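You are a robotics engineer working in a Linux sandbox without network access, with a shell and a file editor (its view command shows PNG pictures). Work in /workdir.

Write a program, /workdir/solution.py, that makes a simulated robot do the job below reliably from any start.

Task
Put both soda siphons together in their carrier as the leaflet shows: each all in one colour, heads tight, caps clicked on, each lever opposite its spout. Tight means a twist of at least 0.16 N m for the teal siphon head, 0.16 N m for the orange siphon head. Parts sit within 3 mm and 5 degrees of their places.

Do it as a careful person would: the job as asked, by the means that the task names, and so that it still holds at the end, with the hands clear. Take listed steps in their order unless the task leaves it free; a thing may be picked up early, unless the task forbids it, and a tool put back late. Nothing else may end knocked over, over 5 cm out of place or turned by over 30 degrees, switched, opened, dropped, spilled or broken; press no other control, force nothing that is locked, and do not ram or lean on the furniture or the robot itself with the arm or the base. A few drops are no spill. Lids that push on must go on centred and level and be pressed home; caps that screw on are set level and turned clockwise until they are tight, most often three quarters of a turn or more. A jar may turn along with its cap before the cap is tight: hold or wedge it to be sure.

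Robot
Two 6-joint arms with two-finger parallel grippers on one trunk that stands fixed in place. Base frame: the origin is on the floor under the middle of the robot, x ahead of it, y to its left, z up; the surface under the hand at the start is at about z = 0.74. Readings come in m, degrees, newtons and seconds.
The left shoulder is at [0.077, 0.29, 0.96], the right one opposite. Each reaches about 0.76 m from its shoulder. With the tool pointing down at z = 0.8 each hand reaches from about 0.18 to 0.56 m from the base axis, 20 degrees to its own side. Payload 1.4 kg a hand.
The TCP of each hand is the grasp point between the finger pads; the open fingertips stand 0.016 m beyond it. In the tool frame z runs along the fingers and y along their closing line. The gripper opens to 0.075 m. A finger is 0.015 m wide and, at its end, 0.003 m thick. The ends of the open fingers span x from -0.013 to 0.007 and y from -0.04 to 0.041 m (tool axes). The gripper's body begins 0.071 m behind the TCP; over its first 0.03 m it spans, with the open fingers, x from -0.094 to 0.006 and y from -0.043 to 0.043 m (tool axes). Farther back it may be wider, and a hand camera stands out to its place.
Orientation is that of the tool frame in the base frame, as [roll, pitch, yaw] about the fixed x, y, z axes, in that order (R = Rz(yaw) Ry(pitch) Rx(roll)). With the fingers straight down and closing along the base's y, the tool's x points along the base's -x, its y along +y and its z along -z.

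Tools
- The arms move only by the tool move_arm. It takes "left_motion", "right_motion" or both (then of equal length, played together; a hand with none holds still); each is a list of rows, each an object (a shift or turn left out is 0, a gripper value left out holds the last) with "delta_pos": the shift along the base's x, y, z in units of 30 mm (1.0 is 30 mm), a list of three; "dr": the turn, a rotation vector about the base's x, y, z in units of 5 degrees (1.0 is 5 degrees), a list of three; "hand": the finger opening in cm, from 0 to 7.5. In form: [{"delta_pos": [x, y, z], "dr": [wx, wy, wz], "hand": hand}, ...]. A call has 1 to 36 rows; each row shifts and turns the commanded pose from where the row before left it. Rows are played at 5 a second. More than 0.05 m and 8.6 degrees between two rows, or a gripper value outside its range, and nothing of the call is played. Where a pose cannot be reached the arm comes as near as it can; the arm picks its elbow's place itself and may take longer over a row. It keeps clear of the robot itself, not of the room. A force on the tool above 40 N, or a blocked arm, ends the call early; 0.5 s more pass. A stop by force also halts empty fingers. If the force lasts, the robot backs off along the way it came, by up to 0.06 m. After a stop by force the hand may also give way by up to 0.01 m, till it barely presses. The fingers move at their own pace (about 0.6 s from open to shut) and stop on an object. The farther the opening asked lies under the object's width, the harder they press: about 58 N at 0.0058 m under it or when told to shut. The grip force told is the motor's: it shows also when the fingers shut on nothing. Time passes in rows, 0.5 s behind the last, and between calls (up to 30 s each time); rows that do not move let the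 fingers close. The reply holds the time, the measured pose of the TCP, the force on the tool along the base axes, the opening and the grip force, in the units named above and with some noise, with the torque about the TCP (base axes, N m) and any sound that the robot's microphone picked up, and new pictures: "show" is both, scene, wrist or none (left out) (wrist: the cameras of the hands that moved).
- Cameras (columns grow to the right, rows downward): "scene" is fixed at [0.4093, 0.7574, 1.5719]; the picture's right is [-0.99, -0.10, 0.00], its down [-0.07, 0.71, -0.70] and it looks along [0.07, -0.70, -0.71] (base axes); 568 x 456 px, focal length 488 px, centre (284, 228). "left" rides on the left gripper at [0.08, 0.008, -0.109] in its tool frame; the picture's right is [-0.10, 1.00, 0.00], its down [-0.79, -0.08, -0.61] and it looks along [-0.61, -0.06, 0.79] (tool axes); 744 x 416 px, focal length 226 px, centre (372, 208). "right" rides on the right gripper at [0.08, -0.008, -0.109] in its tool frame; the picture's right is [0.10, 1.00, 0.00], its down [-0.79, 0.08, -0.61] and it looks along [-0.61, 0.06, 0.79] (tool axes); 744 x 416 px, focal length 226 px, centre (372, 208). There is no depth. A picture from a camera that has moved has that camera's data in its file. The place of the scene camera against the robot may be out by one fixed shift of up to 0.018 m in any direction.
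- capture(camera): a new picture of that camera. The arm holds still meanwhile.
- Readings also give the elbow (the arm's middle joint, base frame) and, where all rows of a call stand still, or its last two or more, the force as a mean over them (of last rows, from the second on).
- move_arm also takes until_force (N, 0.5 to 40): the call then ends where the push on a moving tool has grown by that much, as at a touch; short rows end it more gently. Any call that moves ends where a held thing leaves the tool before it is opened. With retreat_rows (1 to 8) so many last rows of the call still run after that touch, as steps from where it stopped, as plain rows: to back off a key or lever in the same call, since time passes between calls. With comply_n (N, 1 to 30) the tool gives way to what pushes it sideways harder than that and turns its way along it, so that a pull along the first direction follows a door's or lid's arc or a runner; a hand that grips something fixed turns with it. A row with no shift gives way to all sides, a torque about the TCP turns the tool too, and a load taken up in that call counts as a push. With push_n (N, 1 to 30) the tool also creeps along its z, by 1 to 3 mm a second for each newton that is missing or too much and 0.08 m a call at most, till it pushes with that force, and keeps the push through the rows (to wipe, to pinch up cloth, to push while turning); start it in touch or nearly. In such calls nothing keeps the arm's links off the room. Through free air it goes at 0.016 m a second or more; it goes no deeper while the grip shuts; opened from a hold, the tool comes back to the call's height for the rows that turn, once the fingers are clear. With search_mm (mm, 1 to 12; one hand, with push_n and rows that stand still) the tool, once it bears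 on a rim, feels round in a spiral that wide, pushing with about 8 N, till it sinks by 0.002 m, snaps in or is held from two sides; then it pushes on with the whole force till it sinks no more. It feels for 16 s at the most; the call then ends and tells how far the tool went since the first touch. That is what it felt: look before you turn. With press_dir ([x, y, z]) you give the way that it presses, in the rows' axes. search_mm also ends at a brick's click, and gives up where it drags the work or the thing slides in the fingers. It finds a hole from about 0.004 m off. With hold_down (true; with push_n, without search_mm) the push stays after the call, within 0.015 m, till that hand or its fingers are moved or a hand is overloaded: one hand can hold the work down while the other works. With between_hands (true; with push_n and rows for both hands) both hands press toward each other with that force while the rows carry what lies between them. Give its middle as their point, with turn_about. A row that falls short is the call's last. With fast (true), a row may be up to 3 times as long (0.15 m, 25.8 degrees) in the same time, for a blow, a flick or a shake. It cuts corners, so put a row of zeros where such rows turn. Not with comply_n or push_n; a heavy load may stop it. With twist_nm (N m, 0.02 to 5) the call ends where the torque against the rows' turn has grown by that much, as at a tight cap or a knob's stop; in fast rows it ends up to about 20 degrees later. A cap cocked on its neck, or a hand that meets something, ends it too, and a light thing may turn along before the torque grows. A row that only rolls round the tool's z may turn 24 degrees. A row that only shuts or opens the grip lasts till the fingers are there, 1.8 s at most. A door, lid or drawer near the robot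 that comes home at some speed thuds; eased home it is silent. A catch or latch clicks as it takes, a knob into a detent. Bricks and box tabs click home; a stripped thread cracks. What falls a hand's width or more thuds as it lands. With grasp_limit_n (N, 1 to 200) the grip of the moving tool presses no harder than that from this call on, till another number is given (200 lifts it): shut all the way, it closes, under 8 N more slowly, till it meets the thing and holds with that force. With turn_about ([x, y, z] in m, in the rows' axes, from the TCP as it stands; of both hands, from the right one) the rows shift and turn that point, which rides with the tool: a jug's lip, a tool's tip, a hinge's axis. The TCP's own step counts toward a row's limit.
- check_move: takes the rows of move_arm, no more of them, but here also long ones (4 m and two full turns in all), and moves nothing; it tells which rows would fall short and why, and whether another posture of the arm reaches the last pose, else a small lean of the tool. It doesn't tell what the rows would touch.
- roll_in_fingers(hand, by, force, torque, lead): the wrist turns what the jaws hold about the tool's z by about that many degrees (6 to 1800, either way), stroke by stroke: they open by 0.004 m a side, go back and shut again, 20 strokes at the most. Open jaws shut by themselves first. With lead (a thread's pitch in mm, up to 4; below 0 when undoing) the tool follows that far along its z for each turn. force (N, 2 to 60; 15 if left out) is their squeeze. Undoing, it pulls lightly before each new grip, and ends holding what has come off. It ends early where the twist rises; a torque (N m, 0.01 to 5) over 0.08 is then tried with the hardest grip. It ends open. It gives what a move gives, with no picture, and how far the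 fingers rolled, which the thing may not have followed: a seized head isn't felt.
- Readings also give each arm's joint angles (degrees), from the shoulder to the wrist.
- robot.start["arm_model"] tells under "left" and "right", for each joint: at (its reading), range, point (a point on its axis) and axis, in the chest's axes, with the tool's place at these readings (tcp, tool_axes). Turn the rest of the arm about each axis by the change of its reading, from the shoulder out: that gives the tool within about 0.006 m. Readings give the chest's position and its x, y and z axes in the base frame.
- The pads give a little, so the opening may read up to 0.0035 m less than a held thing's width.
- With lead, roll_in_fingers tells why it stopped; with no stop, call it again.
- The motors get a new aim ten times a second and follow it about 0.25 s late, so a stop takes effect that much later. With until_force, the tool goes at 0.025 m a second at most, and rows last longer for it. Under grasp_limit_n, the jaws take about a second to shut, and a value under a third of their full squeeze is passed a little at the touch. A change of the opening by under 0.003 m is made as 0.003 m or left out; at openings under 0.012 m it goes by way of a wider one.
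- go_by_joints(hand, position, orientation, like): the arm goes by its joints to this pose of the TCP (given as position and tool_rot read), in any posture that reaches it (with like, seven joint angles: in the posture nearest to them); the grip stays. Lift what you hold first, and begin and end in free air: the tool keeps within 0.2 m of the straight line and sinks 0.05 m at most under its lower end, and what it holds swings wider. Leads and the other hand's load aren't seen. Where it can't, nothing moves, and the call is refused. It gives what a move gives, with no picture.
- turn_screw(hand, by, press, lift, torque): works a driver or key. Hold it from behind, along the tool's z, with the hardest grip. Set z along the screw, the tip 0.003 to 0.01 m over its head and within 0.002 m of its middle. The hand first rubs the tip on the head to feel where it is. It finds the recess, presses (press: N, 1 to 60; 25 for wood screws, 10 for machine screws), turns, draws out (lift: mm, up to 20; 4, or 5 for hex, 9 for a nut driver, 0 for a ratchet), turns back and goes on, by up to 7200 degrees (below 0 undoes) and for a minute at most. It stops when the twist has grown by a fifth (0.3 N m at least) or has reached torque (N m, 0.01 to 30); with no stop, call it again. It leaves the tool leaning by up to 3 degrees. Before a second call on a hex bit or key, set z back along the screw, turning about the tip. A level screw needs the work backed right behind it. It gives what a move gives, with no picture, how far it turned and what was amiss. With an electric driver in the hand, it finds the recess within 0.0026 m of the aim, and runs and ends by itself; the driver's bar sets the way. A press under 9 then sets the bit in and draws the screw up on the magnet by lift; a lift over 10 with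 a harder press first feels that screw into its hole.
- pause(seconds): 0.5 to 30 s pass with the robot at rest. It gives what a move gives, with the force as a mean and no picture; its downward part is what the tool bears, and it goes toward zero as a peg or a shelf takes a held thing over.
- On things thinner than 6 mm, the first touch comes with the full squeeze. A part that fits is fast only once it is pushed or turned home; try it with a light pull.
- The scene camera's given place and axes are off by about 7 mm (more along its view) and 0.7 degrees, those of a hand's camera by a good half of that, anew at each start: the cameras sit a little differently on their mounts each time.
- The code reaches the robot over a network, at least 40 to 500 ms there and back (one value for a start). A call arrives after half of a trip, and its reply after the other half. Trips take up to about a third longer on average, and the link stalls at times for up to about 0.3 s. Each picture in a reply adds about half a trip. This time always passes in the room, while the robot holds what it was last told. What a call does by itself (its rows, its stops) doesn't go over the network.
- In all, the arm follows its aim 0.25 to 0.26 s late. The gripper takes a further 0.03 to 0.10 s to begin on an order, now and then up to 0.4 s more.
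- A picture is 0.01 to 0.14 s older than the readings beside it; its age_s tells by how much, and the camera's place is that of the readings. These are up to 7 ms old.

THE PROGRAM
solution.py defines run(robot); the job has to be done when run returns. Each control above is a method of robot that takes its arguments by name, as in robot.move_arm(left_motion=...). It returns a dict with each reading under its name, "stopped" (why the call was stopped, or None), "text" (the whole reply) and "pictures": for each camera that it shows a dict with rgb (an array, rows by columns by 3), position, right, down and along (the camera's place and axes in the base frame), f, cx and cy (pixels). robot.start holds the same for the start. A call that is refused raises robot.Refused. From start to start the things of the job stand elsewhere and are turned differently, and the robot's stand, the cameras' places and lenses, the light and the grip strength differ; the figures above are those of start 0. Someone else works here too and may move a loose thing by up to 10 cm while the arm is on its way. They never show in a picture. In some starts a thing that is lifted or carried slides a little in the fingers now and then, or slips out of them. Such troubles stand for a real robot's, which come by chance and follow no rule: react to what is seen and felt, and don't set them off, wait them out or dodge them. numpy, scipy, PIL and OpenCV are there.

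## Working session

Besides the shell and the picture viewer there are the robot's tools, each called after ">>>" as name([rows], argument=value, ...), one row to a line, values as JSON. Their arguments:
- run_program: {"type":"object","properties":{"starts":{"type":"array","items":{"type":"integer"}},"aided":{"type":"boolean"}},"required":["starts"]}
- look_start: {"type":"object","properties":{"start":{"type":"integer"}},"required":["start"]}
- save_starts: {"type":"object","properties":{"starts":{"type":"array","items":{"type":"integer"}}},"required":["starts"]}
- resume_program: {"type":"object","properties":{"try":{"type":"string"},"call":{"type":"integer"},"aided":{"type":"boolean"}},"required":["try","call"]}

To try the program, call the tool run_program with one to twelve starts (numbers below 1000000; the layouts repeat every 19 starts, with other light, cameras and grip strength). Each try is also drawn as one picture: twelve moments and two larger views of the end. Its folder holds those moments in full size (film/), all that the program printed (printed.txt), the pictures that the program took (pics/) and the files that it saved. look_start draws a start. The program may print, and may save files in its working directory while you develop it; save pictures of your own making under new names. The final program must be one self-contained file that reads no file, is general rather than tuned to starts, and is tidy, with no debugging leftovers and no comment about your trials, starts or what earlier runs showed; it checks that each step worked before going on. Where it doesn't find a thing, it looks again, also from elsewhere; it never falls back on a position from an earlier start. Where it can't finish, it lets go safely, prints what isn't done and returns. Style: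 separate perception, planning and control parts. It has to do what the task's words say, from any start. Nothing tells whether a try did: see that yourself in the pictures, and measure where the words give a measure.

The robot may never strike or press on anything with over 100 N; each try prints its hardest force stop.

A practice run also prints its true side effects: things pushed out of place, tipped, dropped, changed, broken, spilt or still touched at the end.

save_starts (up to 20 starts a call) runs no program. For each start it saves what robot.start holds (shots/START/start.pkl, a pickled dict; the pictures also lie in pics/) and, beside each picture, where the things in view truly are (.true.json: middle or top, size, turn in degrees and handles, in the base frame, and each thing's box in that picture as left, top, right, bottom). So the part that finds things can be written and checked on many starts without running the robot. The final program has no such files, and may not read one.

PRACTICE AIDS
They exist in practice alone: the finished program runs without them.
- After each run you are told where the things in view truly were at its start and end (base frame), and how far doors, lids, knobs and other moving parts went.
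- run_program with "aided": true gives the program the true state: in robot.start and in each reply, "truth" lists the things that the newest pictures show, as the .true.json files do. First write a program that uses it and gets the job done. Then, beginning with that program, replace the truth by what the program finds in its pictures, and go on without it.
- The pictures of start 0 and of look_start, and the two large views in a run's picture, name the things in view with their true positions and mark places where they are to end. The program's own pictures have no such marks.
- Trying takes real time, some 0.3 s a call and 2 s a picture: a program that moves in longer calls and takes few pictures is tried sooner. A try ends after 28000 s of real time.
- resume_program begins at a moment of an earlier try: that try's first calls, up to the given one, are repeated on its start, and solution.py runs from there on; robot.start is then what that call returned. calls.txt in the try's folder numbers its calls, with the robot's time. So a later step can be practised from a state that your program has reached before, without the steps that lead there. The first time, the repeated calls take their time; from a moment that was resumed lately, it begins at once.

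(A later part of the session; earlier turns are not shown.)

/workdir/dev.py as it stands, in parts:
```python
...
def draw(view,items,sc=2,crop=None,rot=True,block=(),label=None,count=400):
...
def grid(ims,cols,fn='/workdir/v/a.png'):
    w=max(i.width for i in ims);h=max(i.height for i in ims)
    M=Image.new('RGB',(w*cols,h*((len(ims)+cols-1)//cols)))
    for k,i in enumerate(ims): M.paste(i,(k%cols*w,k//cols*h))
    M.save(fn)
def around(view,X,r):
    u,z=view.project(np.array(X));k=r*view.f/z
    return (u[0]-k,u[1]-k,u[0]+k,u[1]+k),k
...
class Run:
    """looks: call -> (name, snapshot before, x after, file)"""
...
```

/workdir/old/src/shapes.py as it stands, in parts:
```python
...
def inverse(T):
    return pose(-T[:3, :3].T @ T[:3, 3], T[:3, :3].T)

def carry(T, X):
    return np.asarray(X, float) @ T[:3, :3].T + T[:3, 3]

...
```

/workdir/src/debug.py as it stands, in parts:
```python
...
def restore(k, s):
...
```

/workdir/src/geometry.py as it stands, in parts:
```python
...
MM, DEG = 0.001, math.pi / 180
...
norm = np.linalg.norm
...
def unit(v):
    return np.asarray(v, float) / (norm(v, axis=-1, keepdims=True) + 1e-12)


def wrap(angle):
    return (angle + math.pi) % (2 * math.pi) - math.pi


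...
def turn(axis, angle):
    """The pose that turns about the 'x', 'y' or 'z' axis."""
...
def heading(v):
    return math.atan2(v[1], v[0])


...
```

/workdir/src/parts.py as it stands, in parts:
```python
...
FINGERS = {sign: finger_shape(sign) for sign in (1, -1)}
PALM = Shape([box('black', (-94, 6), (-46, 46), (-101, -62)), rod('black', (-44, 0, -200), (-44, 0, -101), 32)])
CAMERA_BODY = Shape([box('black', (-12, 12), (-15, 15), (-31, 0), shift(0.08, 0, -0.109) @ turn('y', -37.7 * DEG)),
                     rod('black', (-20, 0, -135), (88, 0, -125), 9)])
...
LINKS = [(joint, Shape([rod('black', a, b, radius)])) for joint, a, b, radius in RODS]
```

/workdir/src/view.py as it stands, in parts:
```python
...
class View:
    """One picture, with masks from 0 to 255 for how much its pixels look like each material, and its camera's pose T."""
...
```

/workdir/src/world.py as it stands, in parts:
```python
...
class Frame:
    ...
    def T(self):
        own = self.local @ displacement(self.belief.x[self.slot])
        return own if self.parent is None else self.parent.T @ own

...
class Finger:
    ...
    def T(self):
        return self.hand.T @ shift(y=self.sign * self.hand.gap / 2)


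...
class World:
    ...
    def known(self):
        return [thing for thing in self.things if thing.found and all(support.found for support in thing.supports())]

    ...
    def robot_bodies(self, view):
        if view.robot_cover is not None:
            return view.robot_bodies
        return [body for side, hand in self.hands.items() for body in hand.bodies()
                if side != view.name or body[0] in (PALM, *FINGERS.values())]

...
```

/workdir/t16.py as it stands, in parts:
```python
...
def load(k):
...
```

```bash
cd /workdir && cat src/debug.py dev.py l.py v.py
```

```text
# ---- development only
import pickle, time, traceback, sys, os, json
np.set_printoptions(precision=2, suppress=True, linewidth=200)
DEV = json.load(open('/workdir/dev.json'))
class Log:
    f = open('log.txt', 'w', buffering=1); data = open('log.pkl', 'wb'); calls = 0; clock = 0; depth = 0; worker = None; looks = 0
def note(*a): print(f'{Log.calls:4d} {Log.clock:6.1f} ' + '  ' * Log.depth + ' '.join(str(x) for x in a), file=Log.f)
def record(*a): pickle.dump((Log.calls, *a), Log.data); Log.data.flush()
def mmdeg(v): return np.array2string(np.asarray(v) / six(MM, DEG), precision=1, floatmode='fixed')
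def snapshot(k):
    w = k.world; frames = [w.cameras['scene'], *w.things, *w.hands.values()]
    return dict(x=w.belief.x.copy(), P=w.belief.P.copy(), balances=w.balances, edge=w.table_edge,
                things=[dict(local=t.local, parent=None if t.parent is None else frames.index(t.parent), found=t.found, missed=t.missed, upset=t.upset, play=t.play) for t in w.things],
                steps=[(st.tries, {n: v for n, v in st.action.args[0].__dict__.items() if not isinstance(v, (Thing, Joint))}, w.things.index(getattr(st.action.args[0], 'part', w.carrier))) for st in getattr(k, 'all_steps', [])],
                cams={n: c.local for n, c in w.cameras.items()},
                hands={s: dict(reading=h.reading, causes=h.causes, gap=h.gap, last_way=h.last_way) for s, h in w.hands.items()},
                arms={h.side: {n: np.copy(v) if isinstance(v, np.ndarray) else v for n, v in a.__dict__.items() if n not in ('robot', 'world', 'hand')} for h, a in k.arms.items()})
def restore(k, s):
    w = k.world; frames = [w.cameras['scene'], *w.things, *w.hands.values()]
    w.belief.x, w.belief.P, w.balances = s['x'].copy(), s['P'].copy(), s['balances']
    w.table_edge = s.get('edge', -0.7)
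    for t, d in zip(w.things, s['things']):
        t.__dict__.update(d); t.parent = None if d['parent'] is None else frames[d['parent']]
    for n, c in w.cameras.items(): c.local = s['cams'][n]
    for st, (tries, d, i) in zip(k.steps() if s.get('steps') else [], s.get('steps', [])):
        st.tries = tries; st.action.args[0].__dict__.update(d)
        if hasattr(st.action.args[0], 'part'): st.action.args[0].part = w.things[i]
    for n, h in w.hands.items():
        h.__dict__.update(s['hands'][n]); k.arms[h].__dict__.update({a: b for a, b in s['arms'][n].items() if a != 'burden' and not (a in ('leads', 'kicks') and abs(b).max() < 0.2)})
def records(run):
    f = open(f'/workdir/runs/{run}/log.pkl', 'rb')
    while True:
        try: yield pickle.load(f)
        except Exception: return
class Spy:
    def __init__(s, robot): s.robot, s.start, s.Refused, s.truth = robot, robot.start, robot.Refused, None
    def __getattr__(s, name):
        def call(**k):
            out = getattr(s.robot, name)(**k)
            Log.calls += 1; Log.clock = out.get('clock', Log.clock); s.truth = out.get('truth', s.truth)
            extra = [l for l in out['text'].split('\n') if l and not l.startswith(('left_', 'right_', 'chest', 'clock', 'left joints', 'right joints', 'stops so far'))]
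            extra = [l for l in extra if not l.startswith('truth')]
            if extra and name != 'capture': note('  TEXT', extra)
            record('call', name, k, {n: v for n, v in out.items() if n != 'pictures'})
            return out
        return call
def traced(cls, name, say=lambda *a, **k: '', after=None):
    f = getattr(cls, name)
    def g(*a, **k):
        s = say(*a, **k)
        if s is not None: note(name, s)
        Log.depth += s is not None
        try: r = f(*a, **k)
        except Setback as e:
            if not hasattr(e, 'told'): e.told = 1; note('SETBACK', e)
            raise
        finally: Log.depth -= s is not None
        if after: after(r, *a, **k)
        return r
    setattr(cls, name, g)
def legsay(k, part, leg): return f'{part.name} {leg.hand.side} lean {math.degrees(math.acos(-leg.grasp[2, 2])):.0f} at {leg.place[:3, 3]} q {np.round(leg.hand.readings_for(leg.tool) / DEG)}'
_view_of = World.view_of
def view_of(w, name, picture):
    v = _view_of(w, name, picture); v.picture = picture; return v
World.view_of = view_of
_track = World.track
def track(w, view):
    before = snapshot(Log.worker); c0 = view.camera.T; T0 = {t: inverse(c0) @ t.T for t in w.known()}
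    r = _track(w, view)
    record('look', view.name, before, w.belief.x.copy(), {**view.picture, 'rgb': cv2.imencode('.png', view.picture['rgb'])[1]})
    c1 = view.camera.T
    jump = lambda t: norm(carry(T0[t], t.shape.middle) - carry(inverse(c1), t.middle)) / MM
    note('look', view.name, 'cam', '%.1fmm %.2fdeg' % (norm(c1[:3, 3] - c0[:3, 3]) / MM, norm(rotation_vector(c1 @ inverse(c0))) / DEG),
         ' '.join(f'{t.colour[0]}{t.kind}:{s.length:.0f}/{10 * min(s.coloured, .94):.0f}{10 * min(s.edged, .94):.0f}' + (f'^{jump(t):.1f}' if jump(t) > 1 else '') for t, s in r.items() if s.length > 25),
         *[f'MISSED:{t.name}' for t in w.known() if t.missed])
    return r
World.track = track
_run, _pulse = Arm.run, Arm.pulse
def run_(a, path, *x, **k):
    q0 = a.hand.reading; leads = a.leads.copy(); _run(a, path, *x, **k)
    record('run', a.hand.side, q0, path, a.hand.reading, leads, a.burden[2])
    note('run', a.hand.side, len(path), 'rows miss', np.round((a.hand.reading - path[-1]) / DEG, 1), mmdeg(mismatch(forward(path[-1]), forward(a.hand.reading))))
def pulse_(a, turns):
    q0 = a.hand.reading; kicks = a.kicks.copy(); _pulse(a, turns)
    record('pulse', a.hand.side, q0, turns, a.hand.reading, kicks, a.leads.copy(), a.burden[2])
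    if DEV.get('pulses'): note('pulse', turns / DEG, '->', (a.hand.reading - q0) / DEG)
Arm.run, Arm.pulse = run_, pulse_
_trim = Arm.trim
def trim_(a, tool, tolerance, point=None, axes=np.eye(3), **k):
    n = Log.calls; held = np.zeros(3) if point is None else carry(inverse(a.hand.T), point)
    e = lambda: mmdeg(a.error(tool, carry(a.hand.T, held), tolerance, axes)[0] * tolerance)
    e0 = e(); r = _trim(a, tool, tolerance, point, axes, **k); note('trim', Log.calls - n, 'calls', e0, '->', e(), r); return r
Arm.trim = trim_
traced(Arm, 'fingers', lambda *a, **k: None, lambda r, a, *x, **k: note('fingers', x, f'{a.hand.gap / MM:.1f}'))
traced(Handler, 'take', legsay); traced(Handler, 'set_down', legsay); traced(Handler, 'recover'); traced(Handler, 'put_aside'); traced(Handler, 'fetch', lambda k, p: p.name)
traced(Scout, 'shows_in', lambda k, p, s, *a: f'{p.name} in {s.name}', lambda r, *a: note('shows', r))
traced(Scout, 'search', lambda k, t: t.name); traced(Scout, 'park', lambda k, h: h.side); traced(Scout, 'survey', after=lambda r, k: compare(k))
traced(Scout, 'watch', lambda k, h, *a, **kw: h.side, lambda r, k, h, p, **kw: note('watching', r, 'from', (h.camera.T[:3, 3] - p.mean(0)) / MM))
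traced(Finder, 'candidates', lambda *a: None, lambda r, f, t, *a: note('find', t.name, [f'{a:.2f}/{math.degrees(angle_between(T[:3, 2], UP)):.0f}' for T, a, v in r], r[0][0][:3, 3] if r else None))
traced(Finder, 'trial', lambda *a: None, lambda r, f, t, T, v: note('trial', f'{r:.2f}', T[:3, 2]))
traced(Fitter, 'look_at_joint', lambda *a: None, lambda r, k, h, j, *a: note('OFFSET', mmdeg(j.offset()), '+-', mmdeg(j.part.doubt(j.base, j.part.T[:3, 3]))))
traced(Fitter, 'line_up', lambda k, h, j, *a: f'{h.side} q {np.round(h.reading / DEG)}')
traced(Fitter, 'enter', lambda *a: '', lambda r, k, h, j, *a: note('entered', mmdeg(j.offset())))
traced(Fitter, 'push_home', lambda *a: '', lambda r, k, h, j, *a: note('home', mmdeg(j.offset())))
traced(Fitter, 'confirm', lambda *a: '', lambda r, k, j, *a: note('confirmed', r, mmdeg(j.offset()), [(t['centre'], t['tilt'], t['yaw'], t['foot_top_z'][0]) for t in k.robot.truth or [] if t['name'].endswith(j.part.kind) and norm(np.array(t['centre'][:2]) - j.part.T[:2, 3]) < 0.045]))
traced(Assembler, 'stroke', lambda *a, **kw: None, lambda r, k, t, s, angle, push, **kw: note('STROKE', f'{angle / DEG:.0f} push {push} Mz {r:.2f} turned {t.turned / DEG:.0f} height {t.height() / MM:.1f} spin {heading(t.head.T[:2, 0]) / DEG:.0f}', yaws(k, t.head.colour)))
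traced(Assembler, 'sweep_for', lambda *a: None, lambda s, *a: note('sweep', s.hand.side, s.first / DEG, s.last / DEG))
_check_spin = Scout.check_spin
def check_spin(k, t, n):
    T = t.T; r = _check_spin(k, t, n); d = heading((inverse(T) @ t.T)[:2, 0]) / DEG
    note('RESPUN', t.name, round(d, 1), 'now', round((heading(t.T[:2, 0]) / DEG + 270) % 360 - 180, 1), r, yaws(k, t.colour))
    return r
Scout.check_spin = check_spin
def yaws(k, colour): return [(t['name'].split()[-1], t['yaw'], t['foot_top_z'][0]) for t in k.robot.truth or [] if t['name'].startswith(colour)]
def compare(k): note('FOUND', f'edge {k.world.table_edge:.3f} vs {k.world.carrier.T[1, 3] - 0.64:.3f}', *[f'{t.colour[0]}{t.kind}' + (np.array2string(t.middle[:2], precision=3) if t.found else '??') for t in k.world.things])
_steps = Assembler.steps
def steps_(k):
    if not hasattr(k, 'all_steps'): k.all_steps = _steps(k)
    return k.all_steps
Assembler.steps = steps_
_attempt = Assembler.attempt
def attempt_(k, action, recovering):
    f = getattr(action, 'func', action); a = getattr(action, 'args', ()); what = a and (getattr(a[0], 'part', None) or a[0].head)
    name = f.__name__ + (' ' + what.name if what else '')
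    if f.__name__ == 'g': name = 'survey'
    if name in ('survey', 'clear_the_way') and DEV.get('resume'): return True
    record('step', name, snapshot(k)); note('STEP', name)
    if DEV.get('stop') and DEV['stop'].replace('_', ' ') in name: raise SystemExit
    def action(action=action):
        try: action()
        except ValueError: note('VALUEERROR', traceback.format_exc()); raise
    Log.depth = 1; r = _attempt(k, action, recovering); Log.depth = 0; Log.last = name
    Log.setbacks = getattr(Log, 'setbacks', 0) + (not r)
    if Log.setbacks >= int(DEV.get('setbacks', 99)): raise SystemExit
    return r
Assembler.attempt = attempt_
START = os.getcwd().split('start')[-1]
def wanted(option, kind): return f'{START}:{kind}' in DEV.get(option, '').split(',')
_take = Handler.take
def take_(k, part, leg):
    _take(k, part, leg)
    if part.parent not in k.arms: return
    if wanted('spin', part.kind) and not hasattr(Log, 'spun'):
        Log.spun = True; note('SPINNING'); part.put(part.T @ turn('z', 14 * DEG), part.parent)
    if wanted('drop', part.kind) and not hasattr(Log, 'dropped' + part.kind):
        setattr(Log, 'dropped' + part.kind, 1); arm, hand = k.arms[leg.hand], leg.hand; gap = arm.grip_gap; note('DROPPING', part.name)
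        if part.kind == 'tube': arm.glide(shift(-0.02, 0.09 * np.sign(hand.T[1, 3] - k.world.carrier.T[1, 3])) @ hand.T)
        else: arm.glide(shift(z=0.03) @ hand.T)
        arm.fingers(hand.gap + 0.01); arm.fingers(0, 20); arm.grip_gap = gap; arm.check_grip()
Handler.take = take_
_init = Scout.__init__
def init_(k, robot):
    Log.worker = k; _init(k, robot)
Scout.__init__ = init_
def resumed(robot):
    """The assembler as it was at that call of that run."""
    name, call = DEV['resume'].split(':'); call = int(call); start = snap = None
    for r in records(name):
        if r[1] == 'start': start = r[2]
        if r[0] <= call and r[1] in ('look', 'step', 'mark'): snap = r[3] if r[1] == 'look' else r[-1]; at = r[0]
    now, robot.start = robot.start, start; record('start', start)
    k = Assembler(robot); restore(k, snap); Log.calls, Log.clock = call, now['clock']; robot.truth = now.get('truth')
    note('RESUMED', name, call, 'snapshot of', at, [np.round((h.joints_in(now) - h.reading) / DEG, 1) for h in k.arms])
    return k
def mark(k, label=''): note('MARK', label); record('mark', label, snapshot(k))
def truth(k, *names):
    for t in k.robot.truth or []:
        if any(n in t['name'] for n in names): note('TRUTH', t['name'], t['centre'], 'yaw', t['yaw'], 'tilt', t['tilt'], t['foot_top_z'], {n: v for n, v in t.items() if n not in ('name', 'centre', 'yaw', 'tilt', 'foot_top_z', 'size')})
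_main = run
def run(robot):
    t0 = time.time(); robot = Spy(robot); note('BEGIN', time.strftime('%X'), os.getcwd(), 'layout', int(START) % 19 if START.isdigit() else START)
    try:
        if DEV.get('resume'): k = resumed(robot)
        else: record('start', robot.start); k = None
        if DEV.get('script'): exec(open('/workdir/' + DEV['script']).read(), globals()); script(k or Assembler(robot))
        elif k: k.work()
        else: _main(robot)
    except SystemExit: pass
    except Exception:
        s = traceback.format_exc(); note(s); print(s[-200:])
    note('END', time.strftime('%X'))
    print(f'{getattr(Log, "last", 0)}: {Log.calls} calls, {Log.clock:.0f} s, real {time.time() - t0:.0f} s, cpu {time.process_time():.0f} s, {__import__("resource").getrusage(0).ru_maxrss // 1024} MB')
import pickle,sys,json,os,time,glob
for _n in 'geometry shapes parts view world find plan control job'.split():
    exec(compile(open(f'/workdir/src/{_n}.py').read(),f'/workdir/src/{_n}.py','exec'))
_s=open('/workdir/src/debug.py').read()
exec(_s[_s.index('def mmdeg'):_s.index('class Spy')])
from PIL import Image,ImageDraw
np.set_printoptions(precision=2,suppress=True,linewidth=170)
def draw(view,items,sc=2,crop=None,rot=True,block=(),label=None,count=400):
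    im=Image.fromarray(np.clip(view.rgb,0,255).astype(np.uint8))
    l,t,r,b=[int(v) for v in (crop if crop is not None else (0,0,*view.size))]
    im=im.crop((l,t,r,b)).resize((int((r-l)*sc),int((b-t)*sc)),Image.BICUBIC);d=ImageDraw.Draw(im)
    os_=[Outline(view,s,T,count=count) for s,T in items]
    if os_: drop_hidden(view,os_,[(s,T,0) for s,T in list(items)+list(block)])
    for o in os_:
        for u,rim in zip(o.pixels,o.rim):
            x,y=(u+0.5-[l,t])*sc
            d.rectangle((x-.5,y-.5,x+.5,y+.5),fill=(0,255,0) if rim else (0,120,255))
    im=im.rotate(180) if rot else im
    if label is not None: ImageDraw.Draw(im).text((3,3),str(label),fill=(255,255,0))
    return im
def grid(ims,cols,fn='/workdir/v/a.png'):
    w=max(i.width for i in ims);h=max(i.height for i in ims)
    M=Image.new('RGB',(w*cols,h*((len(ims)+cols-1)//cols)))
    for k,i in enumerate(ims): M.paste(i,(k%cols*w,k//cols*h))
    M.save(fn)
def around(view,X,r):
    u,z=view.project(np.array(X));k=r*view.f/z
    return (u[0]-k,u[1]-k,u[0]+k,u[1]+k),k
def loadpic(png):
    j=json.load(open(png[:-4]+'.json'));j['rgb']=np.array(Image.open(png).convert('RGB'));return j
def truth_poses(tr):
    out=[]
    for t in tr:
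        n=t['name'].split();kind=n[-1];col=n[0] if n[0] in('teal','orange') else None
        c=np.array(t['centre']);yaw=t['yaw']*DEG
        if kind=='leaflet': T=pose([c[0],c[1],TABLE])@turn('z',yaw+math.pi/2)@shift(x=-0.0965)
        elif kind=='carrier': T=pose([c[0],c[1],TABLE])@turn('z',yaw+math.pi/2)
        elif kind=='cap': T=pose([c[0],c[1],TABLE])@turn('z',yaw-math.pi/2)@shift(x=0.015)
        elif kind=='head': T=pose(c)@turn('z',yaw-math.pi/2)@turn('y',math.pi/2)@turn('z',70*DEG)@shift(-0.0155,0,-0.028)
        else: T=pose([c[0],c[1],t['foot_top_z'][0]])@turn('z',yaw)
        out.append((kind,col,T))
    return out
def seed(w,tr,sig=1.0):
    for kind,col,T in truth_poses(tr):
        t=next(t for t in w.things if t.kind==kind and not t.found and col in(None,t.colour))
        if kind=='carrier': w.table_edge=T[1,3]-0.64
        t.reset(T,Thing.SLIDES*sig*(6 if kind in('head','cap') else 1),Thing.SLIDES)
def show(w,v,sc=1,crop=None,label=None,marks=True):
    v.T=v.camera.T
    return draw(v,[(t.shape,t.T) for t in w.known()] if marks else [],sc,crop,v.name!='scene',[(s,T) for s,T,m in w.robot_bodies(v)],label)
def zoom(w,v,X,r,size=400,label=None,marks=True):
    v.T=v.camera.T;c,k=around(v,X,r);c=[int(x) for x in c];c[2]=c[0]+int(2*k);c[3]=c[1]+int(2*k)
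    return show(w,v,size/int(2*k),c,label,marks)
class Stub:
    Refused=ValueError
    def __init__(s,start): s.start=start
class Run:
    """looks: call -> (name, snapshot before, x after, file)"""
    def __init__(s,run):
        run=sorted(glob.glob(f'/workdir/runs/{run}*'))[0].split('/')[-1]
        s.name=run;s.R=list(records(run));s.k=Assembler(Stub(s.R[0][2]));s.w=s.k.world
        s.looks=[r for r in s.R if r[1]=='look']
        s.calls={r[0]:r for r in s.R if r[1]=='call'}
    def at(s,call,after=True,name=None):
        r=[r for r in s.looks if r[0]<=call and name in(None,r[2])][-1]
        restore(s.k,r[3])
        if after: s.w.belief.x=r[4].copy()
        p=dict(r[5]);p['rgb']=cv2.imdecode(p['rgb'],1)
        v=s.w.view_of(r[2],p);v.call=r[0];return v
    def thing(s,name,i=0): return [t for t in s.w.things if name in t.name][i]
"""l.py run first last [width] [regex]: log lines, compact"""
import sys,glob,re
f=sorted(glob.glob(f'/workdir/runs/{sys.argv[1]}*'))[0]+'/log.txt';W=int(sys.argv[4]) if len(sys.argv)>4 else 150
for l in open(f):
    m=re.match(r'\s*(\d+)\s+([\d.]+) +(.*)',l)
    if m and int(sys.argv[2])<=int(m[1])<=int(sys.argv[3]) and (len(sys.argv)<6 or re.search(sys.argv[5],m[3])):
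        t=re.sub(r'\s+',' ',m[3]).replace('[ ','[').replace('-0.0','0').replace('0.0 ','0 ')
        t=re.sub(r'^run (\w)\w+ (\d+) rows miss \[.*?\]',r'run \1 \2',t);t=re.sub(r'^look (\w)\w+ cam',r'look \1',t)
        print(m[1],t[:W])
"""v.py run scale cols call[b] ...   whole pictures;  v.py run z:thing[:i]:radius_mm[:dz] cols call..  zoom"""
exec(open('/workdir/dev.py').read())
r=Run(sys.argv[1]);ims=[]
for c in sys.argv[4:]:
    v=r.at(int(c.rstrip('bn')),'b' not in c);m='n' not in c
    if sys.argv[2][0]=='z':
        _,name,i,rad,dz,size=(sys.argv[2].split(':')+['0','400'][len(sys.argv[2].split(':'))-4:])
        t=r.thing(name.replace('_',' '),int(i));ims.append(zoom(r.w,v,carry(t.T,t.shape.middle*[0,0,1]+[0,0,float(dz)*MM]),float(rad)*MM,int(size),f'{v.call} {v.name}',m))
    else: ims.append(show(r.w,v,float(sys.argv[2]),None,f'{v.call} {v.name}',m))
grid(ims,int(sys.argv[3]))
```

```bash
cd /workdir && cat t16.py t39.py t52.py t53.py t54.py; ls runs | tail -30; df -h . | tail -1
```

```text
exec(open('/workdir/dev.py').read())
SEAT={'seal':(.148,.035),'tube':(.033,.155),'head':(.145,.05),'pin':(.181,.045),'cap':(.1913,.05)}
def load(k):
    st=pickle.load(open(f'shots/{k}/start.pkl','rb'));TR={}
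    for n in('scene','left','right'):
        for t in json.load(open(f'shots/{k}/pics/000_{n}.true.json'))['things']: TR[t['name'],tuple(t['centre'])]=t
    w=World(st);seed(w,TR.values())
    if not w.leaflet.found:
        V=[w.view_of(n,st['pictures'][n]) for n in w.cameras]
        for v in V: w.remember(v)
        w.leaflet.reset(Finder(w,V).leaflet_pose(),np.zeros(6),Thing.SLIDES)
    return w
def upto(k,kind,idx):
    w=load(k)
    for group in (w.bottles,w.seals,w.tubes,w.heads,w.pins,w.caps):
        if group[0].kind in('seal','tube','pin'): group.sort(key=lambda t:-t.T[1,3])
        for i,part in enumerate(group):
            B=w.carrier.T@shift(0,POCKET_Y*(1-2*i),POCKET_FLOOR);h,rise=SEAT.get(part.kind,(0,.063));G=B@shift(z=h)@turn('z',math.pi)
            if (part.kind,i)==(kind,idx): return w,part,(G[None] if part.kind=='cap' else G@turn('z',SPINS)),rise
            part.reset(G,np.zeros(6),Thing.SLIDES)
def why(T,station,n=6):
    w=T.world;E=np.nonzero(T.station==station)[0];print('  station',station,len(E),'edges');res=[]
    for e in E[np.argsort(T.cost[E])][:150]:
        leg=T.leg(e);R=leg.hand.readings_for(shift(z=np.linspace(0.004,leg.rise,4))@leg.tool)
        c={t.name:clearance(leg.hand,R,leg.width+OPENING,[(t.shape,t.T,0.01 if t is w.leaflet else 0)]).min() for t in w.known() if t is not T.part}
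        c['room']=clearance(leg.hand,R,leg.width+OPENING,[]).min()-1e-6;c['self']=clearance(leg.hand,R,leg.width+OPENING,[(T.part.shape,leg.place,-0.003)]).min()
        m=min(c,key=c.get);res.append((c[m],m,leg))
    for c,m,leg in sorted(res,key=lambda r:-r[0])[:n]: print(f'    {c/MM:.1f} {m}',leg.hand.side,f'lean {math.degrees(math.acos(-leg.grasp[2,2])):.0f} tilt {angle_between(leg.tool[:3,2],-UP)/DEG:.0f} bearing {heading(leg.tool[:2,2])/DEG:.0f}',np.round(leg.hand.readings_for(leg.tool)/DEG))
if __name__=='__main__':
  for k,kind,i,s in ((3,'cap',1,1),(10,'cap',0,1),(3,'head',1,0),(13,'head',1,0),(14,'cap',1,0),(5,'cap',0,0),(8,'head',1,0),(18,'pin',0,0)):
    w,part,goals,rise=upto(k,kind,i)
    print(k,part.name,np.round(part.middle,3),'axis',part.T[:3,2],'x',part.T[:3,0],'carrier',w.carrier.T[:2,3],'leaflet',w.leaflet.T[:2,3],heading(w.leaflet.T[:2,0])/DEG)
    why(Transfer(w,part,goals,(0.045,rise)),s,4)
exec(open('/workdir/t16.py').read().split('if __na'+'me__')[0])
r=Run(sys.argv[1]);c=int(sys.argv[2]);r.at(c);w=r.w;part=w.loads()[0];st=r.k.steps()
j=[s.action.args[0] for s in st if getattr(s.action.args[0],'part',None) is part][0]
T=Transfer(w,part,j.goals(),j.rises());E=np.nonzero(T.hold==T.held)[0];print(len(E),T.cost[E]);g=T.grasps[-1];print(g/[1,1,1,MM],part.parent.gap)
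for e in E[np.argsort(T.cost[E])][:4]:
    leg=T.leg(e);R=leg.hand.readings_for(shift(z=np.linspace(0.004,leg.rise,5))@leg.tool)
    c={t.name:clearance(leg.hand,R,leg.width+OPENING,[(t.shape,t.T,0)]).min() for t in w.known() if t is not part}
    c['self']=clearance(leg.hand,R,leg.width+OPENING,[(part.shape,leg.place,-0.003)]).min()
    print(np.round(R[0]/DEG),sorted((round(v/MM,1),n) for n,v in c.items())[:3])
exec(open('/workdir/dev.py').read())
for run in sys.argv[1:]:
  r=Run('027_start'+run);TR={}
  for c in sorted(r.calls):
    if c>40: break
    for x in r.calls[c][4].get('truth') or []: TR.setdefault(x['name'],x)
  out=[]
  for lk in r.looks:
    if 28<lk[0]<900 or lk[0]<=28 and lk[0]>6:
        restore(r.k,lk[3])
        cam=r.w.cameras[lk[2]].T[:3,3]
        caps=[t for t in r.w.caps if t.found and t.parent is None and not t.upset and norm(cam-t.middle)<0.3 and unit(cam-t.middle)[2]>0.68]
        if not caps and lk[0]>28: continue
        v=r.at(lk[0],name=lk[2]);r.w.remember(v)
        for t in r.w.caps:
            y=[x['yaw'] for n,x in TR.items() if n.startswith(t.colour) and n.endswith('cap')]
            if not y or t not in caps or not v.shows(*v.project(t.middle[None]))[0]: continue
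            e,clear=Finder(r.w,[v]).spin_error(t);was=wrap(heading(t.T[:2,0])-(y[0]-90)*DEG)
            out.append(f'{lk[0]}{t.colour[0]}:el{math.degrees(math.asin(unit(cam-t.middle)[2])):.0f} {was/DEG:.0f}>{(was+e)/DEG:.1f}{"" if clear else "?"}')
  print(run,' | '.join(out[:14]),flush=True)
"""zooms with the true spin: run:call:thing ..."""
exec(open('/workdir/dev.py').read())
ims=[];runs={}
for a in sys.argv[1:]:
    run,call,name=a.split(':');
    if run not in runs: runs={run:Run('029_start'+run)}
    r=runs[run];v=r.at(int(call));tr=r.calls[v.call][4].get('truth') or []
    for t in (*r.w.heads,*r.w.caps):
        y=[x['yaw'] for x in tr if x['name'].startswith(t.colour) and x['name'].endswith(t.kind)]
        if y and t.T[2,2]>0.9: t.put(t.T@turn('z',wrap((y[0]-90)*DEG-heading(t.T[:2,0]))),t.parent)
    t=r.thing(name.replace('_',' '));d=v.camera.T[:3,3]-t.middle
    ims.append(zoom(r.w,v,carry(t.T,t.shape.middle*[0,0,1]),0.058,380,f'{a} {v.name} d{norm(d)/MM:.0f} el{math.degrees(math.asin(unit(d)[2])):.0f}'))
grid(ims,4)
"""cap's true spin against the believed one, from take to confirmed"""
exec(open('/workdir/dev.py').read())
for run in sys.argv[1:]:
    r=Run('029_start'+run);out={}
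    for lk in r.looks:
        restore(r.k,lk[3]);r.w.belief.x=lk[4].copy()
        if lk[2]=='scene': continue
        for t in r.w.caps:
            y=[x for x in r.calls[lk[0]][4].get('truth') or [] if x['name'].startswith(t.colour) and x['name'].endswith('cap')]
            if y and t.parent is not None and t.T[2,2]>0.9:
                held=isinstance(t.parent,Hand)
                s=f'{wrap((y[0]["yaw"]-90)*DEG-heading(t.T[:2,0]))/DEG:.0f}'.replace('-0','0')
                L=out.setdefault(t.colour,[])
                if held or not L or 'on' not in L[-1]: L.append(f'{lk[0]}{"" if held else "on"}@{(t.T[2,3]-TABLE)/MM:.0f}:{s}')
    for c,L in out.items(): print(run,c,' '.join(L[-11:]))
026_start26
026_start28
026_start29
026_start30
026_start31
026_start34
027_start22
027_start27
027_start32
027_start33
027_start35
027_start36
027_start37
027_start40
027_start42
027_start43
027_start48
027_start50
029_start38
029_start39
029_start41
029_start44
029_start45
029_start46
029_start47
029_start49
029_start51
029_start52
029_start54
029_start56
/dev/vda        252G   13G   69G  16% /
```

```bash
cd /workdir && for s in 44 45 51; do echo == $s; python3 l.py 029_start$s 0 3000 170 'RESPUN|STEP fit.*cap|STEP face|STEP align|SETBACK' | tail -32; done
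```

```text
== 44
791 STEP fit teal cap
798 RESPUN teal cap -1.5 now -72.9 False [('bottle', 120.0, 0.752), ('head', -88.0, 0.897), ('cap', -71.0, 0.74)]
800 RESPUN teal cap -0.2 now -72.9 False [('bottle', 120.0, 0.752), ('head', -88.0, 0.897), ('cap', -71.0, 0.74)]
802 RESPUN teal cap 0.3 now -72.5 True [('bottle', 120.0, 0.752), ('head', -88.0, 0.897), ('cap', -71.0, 0.74)]
827 RESPUN teal head -1.9 now -91.2 True [('bottle', 120.0, 0.752), ('head', -88.0, 0.897), ('cap', -87.0, 0.967)]
907 STEP align_lever teal cap
910 RESPUN teal cap 2.3 now -89.1 True [('bottle', 120.0, 0.752), ('head', -88.0, 0.897), ('cap', -89.0, 0.944)]
910 RESPUN teal head 1.2 now -90 True [('bottle', 120.0, 0.752), ('head', -88.0, 0.897), ('cap', -89.0, 0.944)]
910 STEP fit orange cap
913 RESPUN orange cap -20.3 now 169.8 True [('bottle', -100.0, 0.752), ('head', -89.0, 0.897), ('cap', 172.0, 0.74)]
925 SETBACK stopped in row 2 (right hand): the force on the tool passed its limit at 40 N (the readings are from after the stop); the commanded pose is now the measured one
925 STEP fit orange cap
930 RESPUN orange cap 2.5 now 174.6 True [('bottle', -100.0, 0.752), ('head', -89.0, 0.897), ('cap', 173.0, 0.74)]
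942 SETBACK stopped in row 4 (right hand): the force on the tool passed its limit at 40 N (the readings are from after the stop); the commanded pose is now the measured one
942 STEP fit orange cap
950 RESPUN orange cap 4.6 now -160.2 False [('bottle', -100.0, 0.752), ('head', -89.0, 0.897), ('cap', 179.0, 0.74)]
952 RESPUN orange cap -5.3 now -171.1 False [('bottle', -100.0, 0.752), ('head', -89.0, 0.897), ('cap', 179.0, 0.74)]
954 RESPUN orange cap -6.1 now 172.3 False [('bottle', -100.0, 0.752), ('head', -89.0, 0.897), ('cap', 179.0, 0.74)]
982 RESPUN orange head -0.9 now -89.7 True [('bottle', -100.0, 0.752), ('head', -89.0, 0.897), ('cap', -84.0, 0.967)]
1015 SETBACK the orange cap doesn't go in
1015 STEP fit orange cap
1022 RESPUN orange head 0.4 now -89.3 True [('bottle', -100.0, 0.752), ('head', -88.0, 0.897), ('cap', -85.0, 0.967)]
1047 SETBACK the orange cap doesn't go in
1047 STEP fit orange cap
1054 RESPUN orange head 0 now -89.3 True [('bottle', -100.0, 0.752), ('head', -88.0, 0.897), ('cap', -84.0, 0.965)]
1069 STEP align_lever orange cap
1072 RESPUN orange cap 3.7 now -85.1 True [('bottle', -100.0, 0.752), ('head', -88.0, 0.897), ('cap', -83.0, 0.944)]
1072 RESPUN orange head -0.2 now -89.6 True [('bottle', -100.0, 0.752), ('head', -88.0, 0.897), ('cap', -83.0, 0.944)]
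1089 STEP align_lever orange cap
1092 RESPUN orange cap 3.5 now -85.9 False [('bottle', -104.0, 0.752), ('head', -92.0, 0.897), ('cap', -88.0, 0.944)]
1094 RESPUN orange cap -2.4 now -88.2 True [('bottle', -104.0, 0.752), ('head', -92.0, 0.897), ('cap', -88.0, 0.944)]
1094 RESPUN orange head -2.2 now -91.7 True [('bottle', -104.0, 0.752), ('head', -92.0, 0.897), ('cap', -88.0, 0.944)]
== 45
405 STEP face_front teal head
409 RESPUN teal head 23.8 now 36.0 True [('bottle', -2.0, 0.752), ('head', 33.0, 0.897), ('cap', -109.0, 0.74)]
431 RESPUN teal head -6.2 now -95.9 True [('bottle', -128.0, 0.752), ('head', -93.0, 0.897), ('cap', -109.0, 0.74)]
446 RESPUN teal head -1.0 now -92.0 True [('bottle', -122.0, 0.752), ('head', -88.0, 0.897), ('cap', -109.0, 0.74)]
571 STEP face_front orange head
575 RESPUN orange head 28.9 now -50.6 True [('bottle', 153.0, 0.752), ('head', -52.0, 0.897), ('cap', 30.0, 0.74)]
590 RESPUN orange head -1.2 now -91.2 True [('bottle', 113.0, 0.752), ('head', -91.0, 0.897)]
680 STEP fit teal cap
683 RESPUN teal cap 12.2 now -110 False [('bottle', -122.0, 0.752), ('head', -88.0, 0.897), ('cap', -109.0, 0.74)]
685 RESPUN teal cap 1.8 now -107.9 True [('bottle', -122.0, 0.752), ('head', -88.0, 0.897), ('cap', -109.0, 0.74)]
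703 RESPUN teal head 5.0 now -87.3 True [('bottle', -122.0, 0.752), ('head', -88.0, 0.897), ('cap', -91.0, 0.963)]
726 STEP align_lever teal cap
729 RESPUN teal cap 1.4 now -85.7 True [('bottle', -122.0, 0.752), ('head', -88.0, 0.897), ('cap', -87.0, 0.943)]
729 RESPUN teal head -4.5 now -91.6 True [('bottle', -122.0, 0.752), ('head', -88.0, 0.897), ('cap', -87.0, 0.943)]
729 STEP fit orange cap
732 RESPUN orange cap 1.0 now 31.4 True [('bottle', 113.0, 0.752), ('head', -91.0, 0.897), ('cap', 30.0, 0.74)]
757 RESPUN orange cap -1.1 now 27.9 True [('bottle', 113.0, 0.752), ('head', -91.0, 0.897), ('cap', 29.0, 0.74)]
770 RESPUN orange head -0.2 now -91.2 True [('bottle', 113.0, 0.752), ('head', -91.0, 0.897), ('cap', -90.0, 0.963)]
795 STEP align_lever orange cap
798 RESPUN orange cap 5.4 now -85.3 True [('bottle', 113.0, 0.752), ('head', -91.0, 0.897), ('cap', -85.0, 0.943)]
798 RESPUN orange head -0.3 now -91.4 True [('bottle', 113.0, 0.752), ('head', -91.0, 0.897), ('cap', -85.0, 0.943)]
811 STEP align_lever orange cap
814 RESPUN orange cap -1.3 now -92.3 True [('bottle', 108.0, 0.752), ('head', -97.0, 0.897), ('cap', -90.0, 0.943)]
814 RESPUN orange head -1.0 now -92.5 True [('bottle', 108.0, 0.752), ('head', -97.0, 0.897), ('cap', -90.0, 0.943)]
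== 51
382 STEP face_front teal head
386 RESPUN teal head 1.7 now -135.7 True [('bottle', 94.0, 0.752), ('head', -133.0, 0.897), ('cap', -82.0, 0.74)]
420 RESPUN teal head 2.8 now -87.0 True [('bottle', 140.0, 0.752), ('head', -88.0, 0.897), ('cap', -82.0, 0.74)]
433 RESPUN teal head -1.0 now -90.9 True [('bottle', 135.0, 0.752), ('head', -92.0, 0.897), ('cap', -82.0, 0.74)]
440 SETBACK the fingers missed the orange head
458 SETBACK the fingers missed the orange head
629 STEP face_front orange head
633 RESPUN orange head 27.9 now -10.2 True [('bottle', 12.0, 0.752), ('head', -8.0, 0.897), ('cap', 87.0, 0.74)]
646 RESPUN orange head 1.4 now -88.8 True [('bottle', -69.0, 0.752), ('head', -89.0, 0.897), ('cap', 87.0, 0.74)]
727 STEP fit teal cap
730 RESPUN teal cap -0.9 now -82.4 False [('bottle', 135.0, 0.752), ('head', -92.0, 0.897), ('cap', -82.0, 0.74)]
732 RESPUN teal cap 0.1 now -82.3 True [('bottle', 135.0, 0.752), ('head', -92.0, 0.897), ('cap', -82.0, 0.74)]
746 STEP fit teal cap
755 RESPUN teal head -3.9 now -94.8 True [('bottle', 135.0, 0.752), ('head', -92.0, 0.897), ('cap', -93.0, 0.96)]
776 STEP align_lever teal cap
779 RESPUN teal cap -2.9 now -97.7 True [('bottle', 135.0, 0.752), ('head', -92.0, 0.897), ('cap', -97.0, 0.943)]
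779 RESPUN teal head 3.7 now -91.0 True [('bottle', 135.0, 0.752), ('head', -92.0, 0.897), ('cap', -97.0, 0.943)]
779 STEP fit orange cap
782 RESPUN orange cap -12.4 now 87.4 True [('bottle', -69.0, 0.752), ('head', -89.0, 0.897), ('cap', 87.0, 0.74)]
803 RESPUN orange cap 0.8 now -119.8 True [('bottle', -69.0, 0.752), ('head', -89.0, 0.897), ('cap', -120.0, 0.74)]
817 RESPUN orange head -1.3 now -90 True [('bottle', -69.0, 0.752), ('head', -89.0, 0.897), ('cap', -89.0, 0.965)]
835 STEP align_lever orange cap
838 RESPUN orange cap -0.1 now -90.6 False [('bottle', -69.0, 0.752), ('head', -89.0, 0.897), ('cap', -90.0, 0.943)]
840 RESPUN orange cap 0.5 now -90.1 True [('bottle', -69.0, 0.752), ('head', -89.0, 0.897), ('cap', -90.0, 0.943)]
840 RESPUN orange head -1.0 now -91.0 True [('bottle', -69.0, 0.752), ('head', -89.0, 0.897), ('cap', -90.0, 0.943)]
```

```bash
cd /workdir && cat > t55.py <<'EOF'
"""dataset of looks with true spins"""
exec(open('/workdir/dev.py').read())
SH=[*FINGERS.values(),PALM,CAMERA_BODY,*[s for j,s in LINKS]]
D=[]
for run in sys.argv[2:]:
    r=Run(run)
    for lk in r.looks:
        if lk[0]<28: continue
        restore(r.k,lk[3]);r.w.belief.x=lk[4].copy();w=r.w
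        tr=r.calls[lk[0]][4].get('truth') or []
        p=lk[5];cam=w.cameras[lk[2]].T;items=[]
        for t in (*w.heads,*w.caps):
            y=[x for x in tr if x['name'].startswith(t.colour) and x['name'].endswith(t.kind)]
            if not y or t not in w.known() or t.missed or t.T[2,2]<0.97 or y[0]['tilt']>10: continue
            P=carry(inverse(cam),t.middle)
            if P[2]<0.03 or norm(P)>(1.5 if lk[2]=='scene' else 0.4): continue
            u=P[:2]/P[2]*p['f']
            if abs(u[0])>p['cx']-20 or abs(u[1])>p['cy']-15: continue
            if t.kind=='head' and t.parent is None: continue
            items.append((w.things.index(t),(y[0]['yaw']-90)*DEG,'table' if t.parent is None else t.parent.name))
        if not items: continue
        class V: name=lk[2];robot_cover=None
        D.append(dict(run=r.name,call=lk[0],name=lk[2],pic=p,cam=cam,bal=w.balances[lk[2]],items=items,
                      things={w.things.index(t):(t.kind,t.colour,t.T) for t in w.known()},robot=[(SH.index(s),T,m) for s,T,m in w.robot_bodies(V)]))
    print(run,len(D),flush=True);del r
pickle.dump(D,open(sys.argv[1],'wb'))
EOF
(time python3 t55.py /tmp/spinA.pkl 029_start38 029_start39 029_start44 029_start45 029_start46 ) 2>&1 | tail -5 &
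(time python3 t55.py /tmp/spinB.pkl 029_start51 029_start52 029_start54 029_start56 ) 2>&1 | tail -5; wait; ls -la /tmp/spin*; cat src/shapes.py
```

```text
029_start56 630

real	0m10.344s
user	0m7.773s
sys	0m1.259s
029_start46 819

real	0m12.595s
user	0m9.599s
sys	0m1.561s
-rw-r--r-- 1 agent agent 340765269 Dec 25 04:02 /tmp/spinA.pkl
-rw-r--r-- 1 agent agent 263143436 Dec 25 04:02 /tmp/spinB.pkl
# ======================================================================================
# Models: shapes
# ======================================================================================
# A solid has edges (both ends, and the normals of the two faces that meet there), points
# on its skin, convex pieces that make up its silhouette, and a signed distance.

class Lathe:
    """A solid of revolution; the profile runs anticlockwise through (radius, height) in mm."""
    CELL = 0.4 * MM

    def __init__(self, colour, profile, place=np.eye(4), sides=48):
        self.colour, self.back = colour, inverse(place)
        starts = np.array(profile, float) * MM
        ends = np.roll(starts, -1, 0)
        normals = unit((ends - starts)[:, ::-1] * [1, -1])
        step = 2 * math.pi / sides
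        round_ = np.arange(sides) * step

        def spin(v, angles):
            return np.column_stack([v[0] * np.cos(angles), v[0] * np.sin(angles), np.full(len(angles), v[1])])

        edges, skin, self.pieces = [], [], []
        for a, b, normal, before in zip(starts, ends, normals, np.roll(normals, 1, 0)):
            if max(a[0], b[0]) == 0:
                continue
            cuts = np.linspace(a, b, 2 + int(norm(b - a) / 0.012))
            edges += [[spin(s, round_), spin(e, round_), spin(normal, round_ - step / 2), spin(normal, round_ + step / 2)]
                      for s, e in zip(cuts, cuts[1:])]
            if a[0] > 0:
                edges.append([spin(a, round_), spin(a, round_ + step), spin(before, round_ + step / 2), spin(normal, round_ + step / 2)])
            skin += [spin(s, np.linspace(0, 2 * math.pi, max(2, int(s[0] * 1300)))[1:])
                     for s in np.linspace(a, b, 2 + int(norm(b - a) / 0.006))[:-1]]
            if b[1] > a[1]:
                self.pieces.append(carry(place, np.vstack([spin(a, round_[::2]), spin(b, round_[::2])])))
        edges = np.concatenate(edges, 1)
        self.edges = np.concatenate([carry(place, edges[:2]), edges[2:] @ place[:3, :3].T])
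        self.skin = carry(place, np.vstack(skin))
        self.low = starts[:, 1].min() - 0.03
        self.table = self.tabulate(starts, ends)

    def tabulate(self, starts, ends):
        r, z = np.meshgrid(np.arange(1e-7, starts[:, 0].max() + 0.03, self.CELL),
                           np.arange(self.low + 1e-7, starts[:, 1].max() + 0.03, self.CELL), indexing='ij')
        grid = np.stack([r, z], -1)
        gap, inside = np.full(r.shape, 9.0), np.zeros(r.shape, bool)
        for a, b in zip(starts, ends):
            if max(a[0], b[0]) > 0:
                t = np.clip((grid - a) @ (b - a) / ((b - a) @ (b - a)), 0, 1)
                gap = np.minimum(gap, norm(grid - a - t[..., None] * (b - a), axis=-1))
                if a[1] != b[1]:
                    inside ^= ((a[1] > z) != (b[1] > z)) & (r < a[0] + (z - a[1]) * (b[0] - a[0]) / (b[1] - a[1]))
        return np.where(inside, -gap, gap)

    def distance(self, points):
        X = carry(self.back, points)
        i, j = np.hypot(X[..., 0], X[..., 1]) / self.CELL, (X[..., 2] - self.low) / self.CELL
        row, column = np.minimum(i, self.table.shape[0] - 1), np.clip(j, 0, self.table.shape[1] - 1)
        return self.table[(row + 0.5).astype(int), (column + 0.5).astype(int)] + 0.8 * self.CELL * np.hypot(i - row, j - column)


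class Hull:
    """A convex solid, given by its corners in mm."""

    def __init__(self, colour, corners, place=np.eye(4)):
        corners = carry(place, np.array(corners, float) * MM)
        hull = ConvexHull(corners)
        self.colour, self.pieces = colour, [corners]
        self.planes = np.unique(hull.equations.round(6), axis=0)
        edges, skin = [], []
        for i, (face, neighbours) in enumerate(zip(hull.simplices, hull.neighbors)):
            n = 1 + min(int(norm(corners[face] - corners[np.roll(face, 1)], axis=1).max() / 0.005), 110)
            skin += [corners[face].T @ [u, v, n - u - v] / n for u in range(n + 1) for v in range(n + 1 - u)]
            for k, j in enumerate(neighbours):
                n1, n2 = hull.equations[[i, j], :3]
                if j > i and n1 @ n2 < 0.99999:
                    a, b = corners[np.delete(face, k)]
                    cuts = np.linspace(a, b, 2 + int(norm(b - a) / 0.012))
                    edges += [[s, e, n1, n2] for s, e in zip(cuts, cuts[1:])]
        self.edges = np.array(edges).transpose(1, 0, 2)
        self.skin = np.vstack([corners, thin_out(np.array(skin), 0.004)])

    def distance(self, points):
        return (points @ self.planes[:, :3].T + self.planes[:, 3]).max(-1)


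def thin_out(points, cell):
    return points[np.unique((points / cell).round(), axis=0, return_index=True)[1]]


def box(colour, xs, ys, zs, place=np.eye(4)):
    return Hull(colour, list(itertools.product(xs, ys, zs)), place)


def rod(colour, a, b, radius):
    length = norm(np.subtract(b, a))
    return Lathe(colour, [(0, 0), (radius, 0), (radius, length), (0, length)], along(np.multiply(a, MM), np.multiply(b, MM)), 16)


class Shape:
    """Solids, less hollows that are open at the top."""

    def __init__(self, solids, hollows=()):
        self.solids, self.hollows = solids, hollows
        edges = []
        for solid in solids:
            middles = solid.edges[:2].mean(0)
            buried = [other.distance(middles) < 0.2 * MM for other in solids if other is not solid]
            edges.append(solid.edges[:, ~np.any(buried, 0)] if buried else solid.edges)
        for hollow in hollows:
            rim = hollow.edges[:, (hollow.edges[2, :, 2] > 0.99) ^ (hollow.edges[3, :, 2] > 0.99)]
            rim[2:, :, :2] *= -1
            edges.append(rim)
        self.edges = np.concatenate(edges, 1)
        self.colours = np.array([solid.colour for solid, own in zip([*solids, *hollows], edges) for _ in own[0]])
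        skin = np.vstack([solid.skin for solid in solids])
        self.skin = skin[self.distance(skin) > -MM]
        self.middle = (self.skin.min(0) + self.skin.max(0)) / 2
        self.radius = norm(self.skin - self.middle, axis=1).max() + MM

    def distance(self, points):
        gap = np.min([solid.distance(points) for solid in self.solids], 0)
        for hollow in self.hollows:
            gap = np.maximum(gap, -hollow.distance(np.minimum(points, [9, 9, hollow.skin[:, 2].max() - 0.01])))
        return gap

    def hides(self, points, eye, margin=0.0):
        """Which of the points the shape hides from the eye, all in its own frame."""
        length, rays = norm(eye - points, axis=1), unit(eye - points)
        nearest = ((self.middle - points) * rays).sum(1)
        chord = np.sqrt(np.maximum((self.radius + margin) ** 2 - norm(self.middle - points, axis=1) ** 2 + nearest ** 2, 0))
        t, end = np.maximum(nearest - chord, 0), np.minimum(nearest + chord, length)
        hidden = np.zeros(len(points), bool)
        todo = np.nonzero(t < end)[0]
        while len(todo):
            gap = self.distance(points[todo] + rays[todo] * t[todo, None]) - np.minimum(margin, 0.2 * t[todo])
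            hidden[todo[gap < 0]] = True
            t[todo] += np.maximum(gap, 2 * MM)
            todo = todo[(gap >= 0) & (t[todo] < end[todo])]
        return hidden
```

```bash
cd /workdir && cat > t56.py <<'EOF'
exec(open('/workdir/dev.py').read())
SH=[*FINGERS.values(),PALM,CAMERA_BODY,*[s for j,s in LINKS]]
shape_of=functools.cache(part_shape)
class Cam:
    def __init__(s,T): s.T=T
def samples(kind=None,where=None,files='AB',scene=False):
    for f in files:
      for d in pickle.load(open(f'/tmp/spin{f}.pkl','rb')):
        if (d['name']=='scene')!=scene: continue
        for i,yaw,par in d['items']:
            k,c,T=d['things'][i]
            pw='table' if par=='table' else 'own' if par==d['name']+' hand' else 'other' if 'hand' in par else 'on'
            if kind in(None,k) and (where is None or pw in where): yield d,i,k,c,T@turn('z',wrap(yaw-heading(T[:2,0]))),pw
def view(d):
    p=dict(d['pic']);p['rgb']=cv2.imdecode(p['rgb'],1);v=View(d['name'],p,Cam(d['cam']),d['bal']);v.robot_bodies=[(SH[j],T,m) for j,T,m in d['robot']];return v
def pic(d,i,k,c,T,size=300,label='',marks=True):
    v=view(d);s=shape_of(k,c);X=carry(T,np.array((30,0,28) if k=='head' else (-28,0,18))*MM)
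    cr,kk=around(v,X,0.032);cr=[int(x) for x in cr];cr[2]=cr[0]+int(2*kk);cr[3]=cr[1]+int(2*kk);e=carry(inverse(T),v.T[:3,3])
    return draw(v,[(s,T)] if marks else [],size/int(2*kk),cr,True,[(s,T) for s,T,m in v.robot_bodies],f"{d['run'][-2:]}:{d['call']} d{norm(e)/MM:.0f} el{math.degrees(math.asin(unit(e)[2])):.0f} az{heading(e[:2])/DEG:.0f} {label}",count=150)
if __name__=='__main__':
    S=list(samples(sys.argv[1],sys.argv[2].split(',')));print(len(S));rng=np.random.default_rng(int(sys.argv[3]))
    grid([pic(*S[j][:5],label=S[j][5]) for j in rng.choice(len(S),15,replace=False)],5)
EOF
python3 t56.py cap own,other 0
```

```text
142
```

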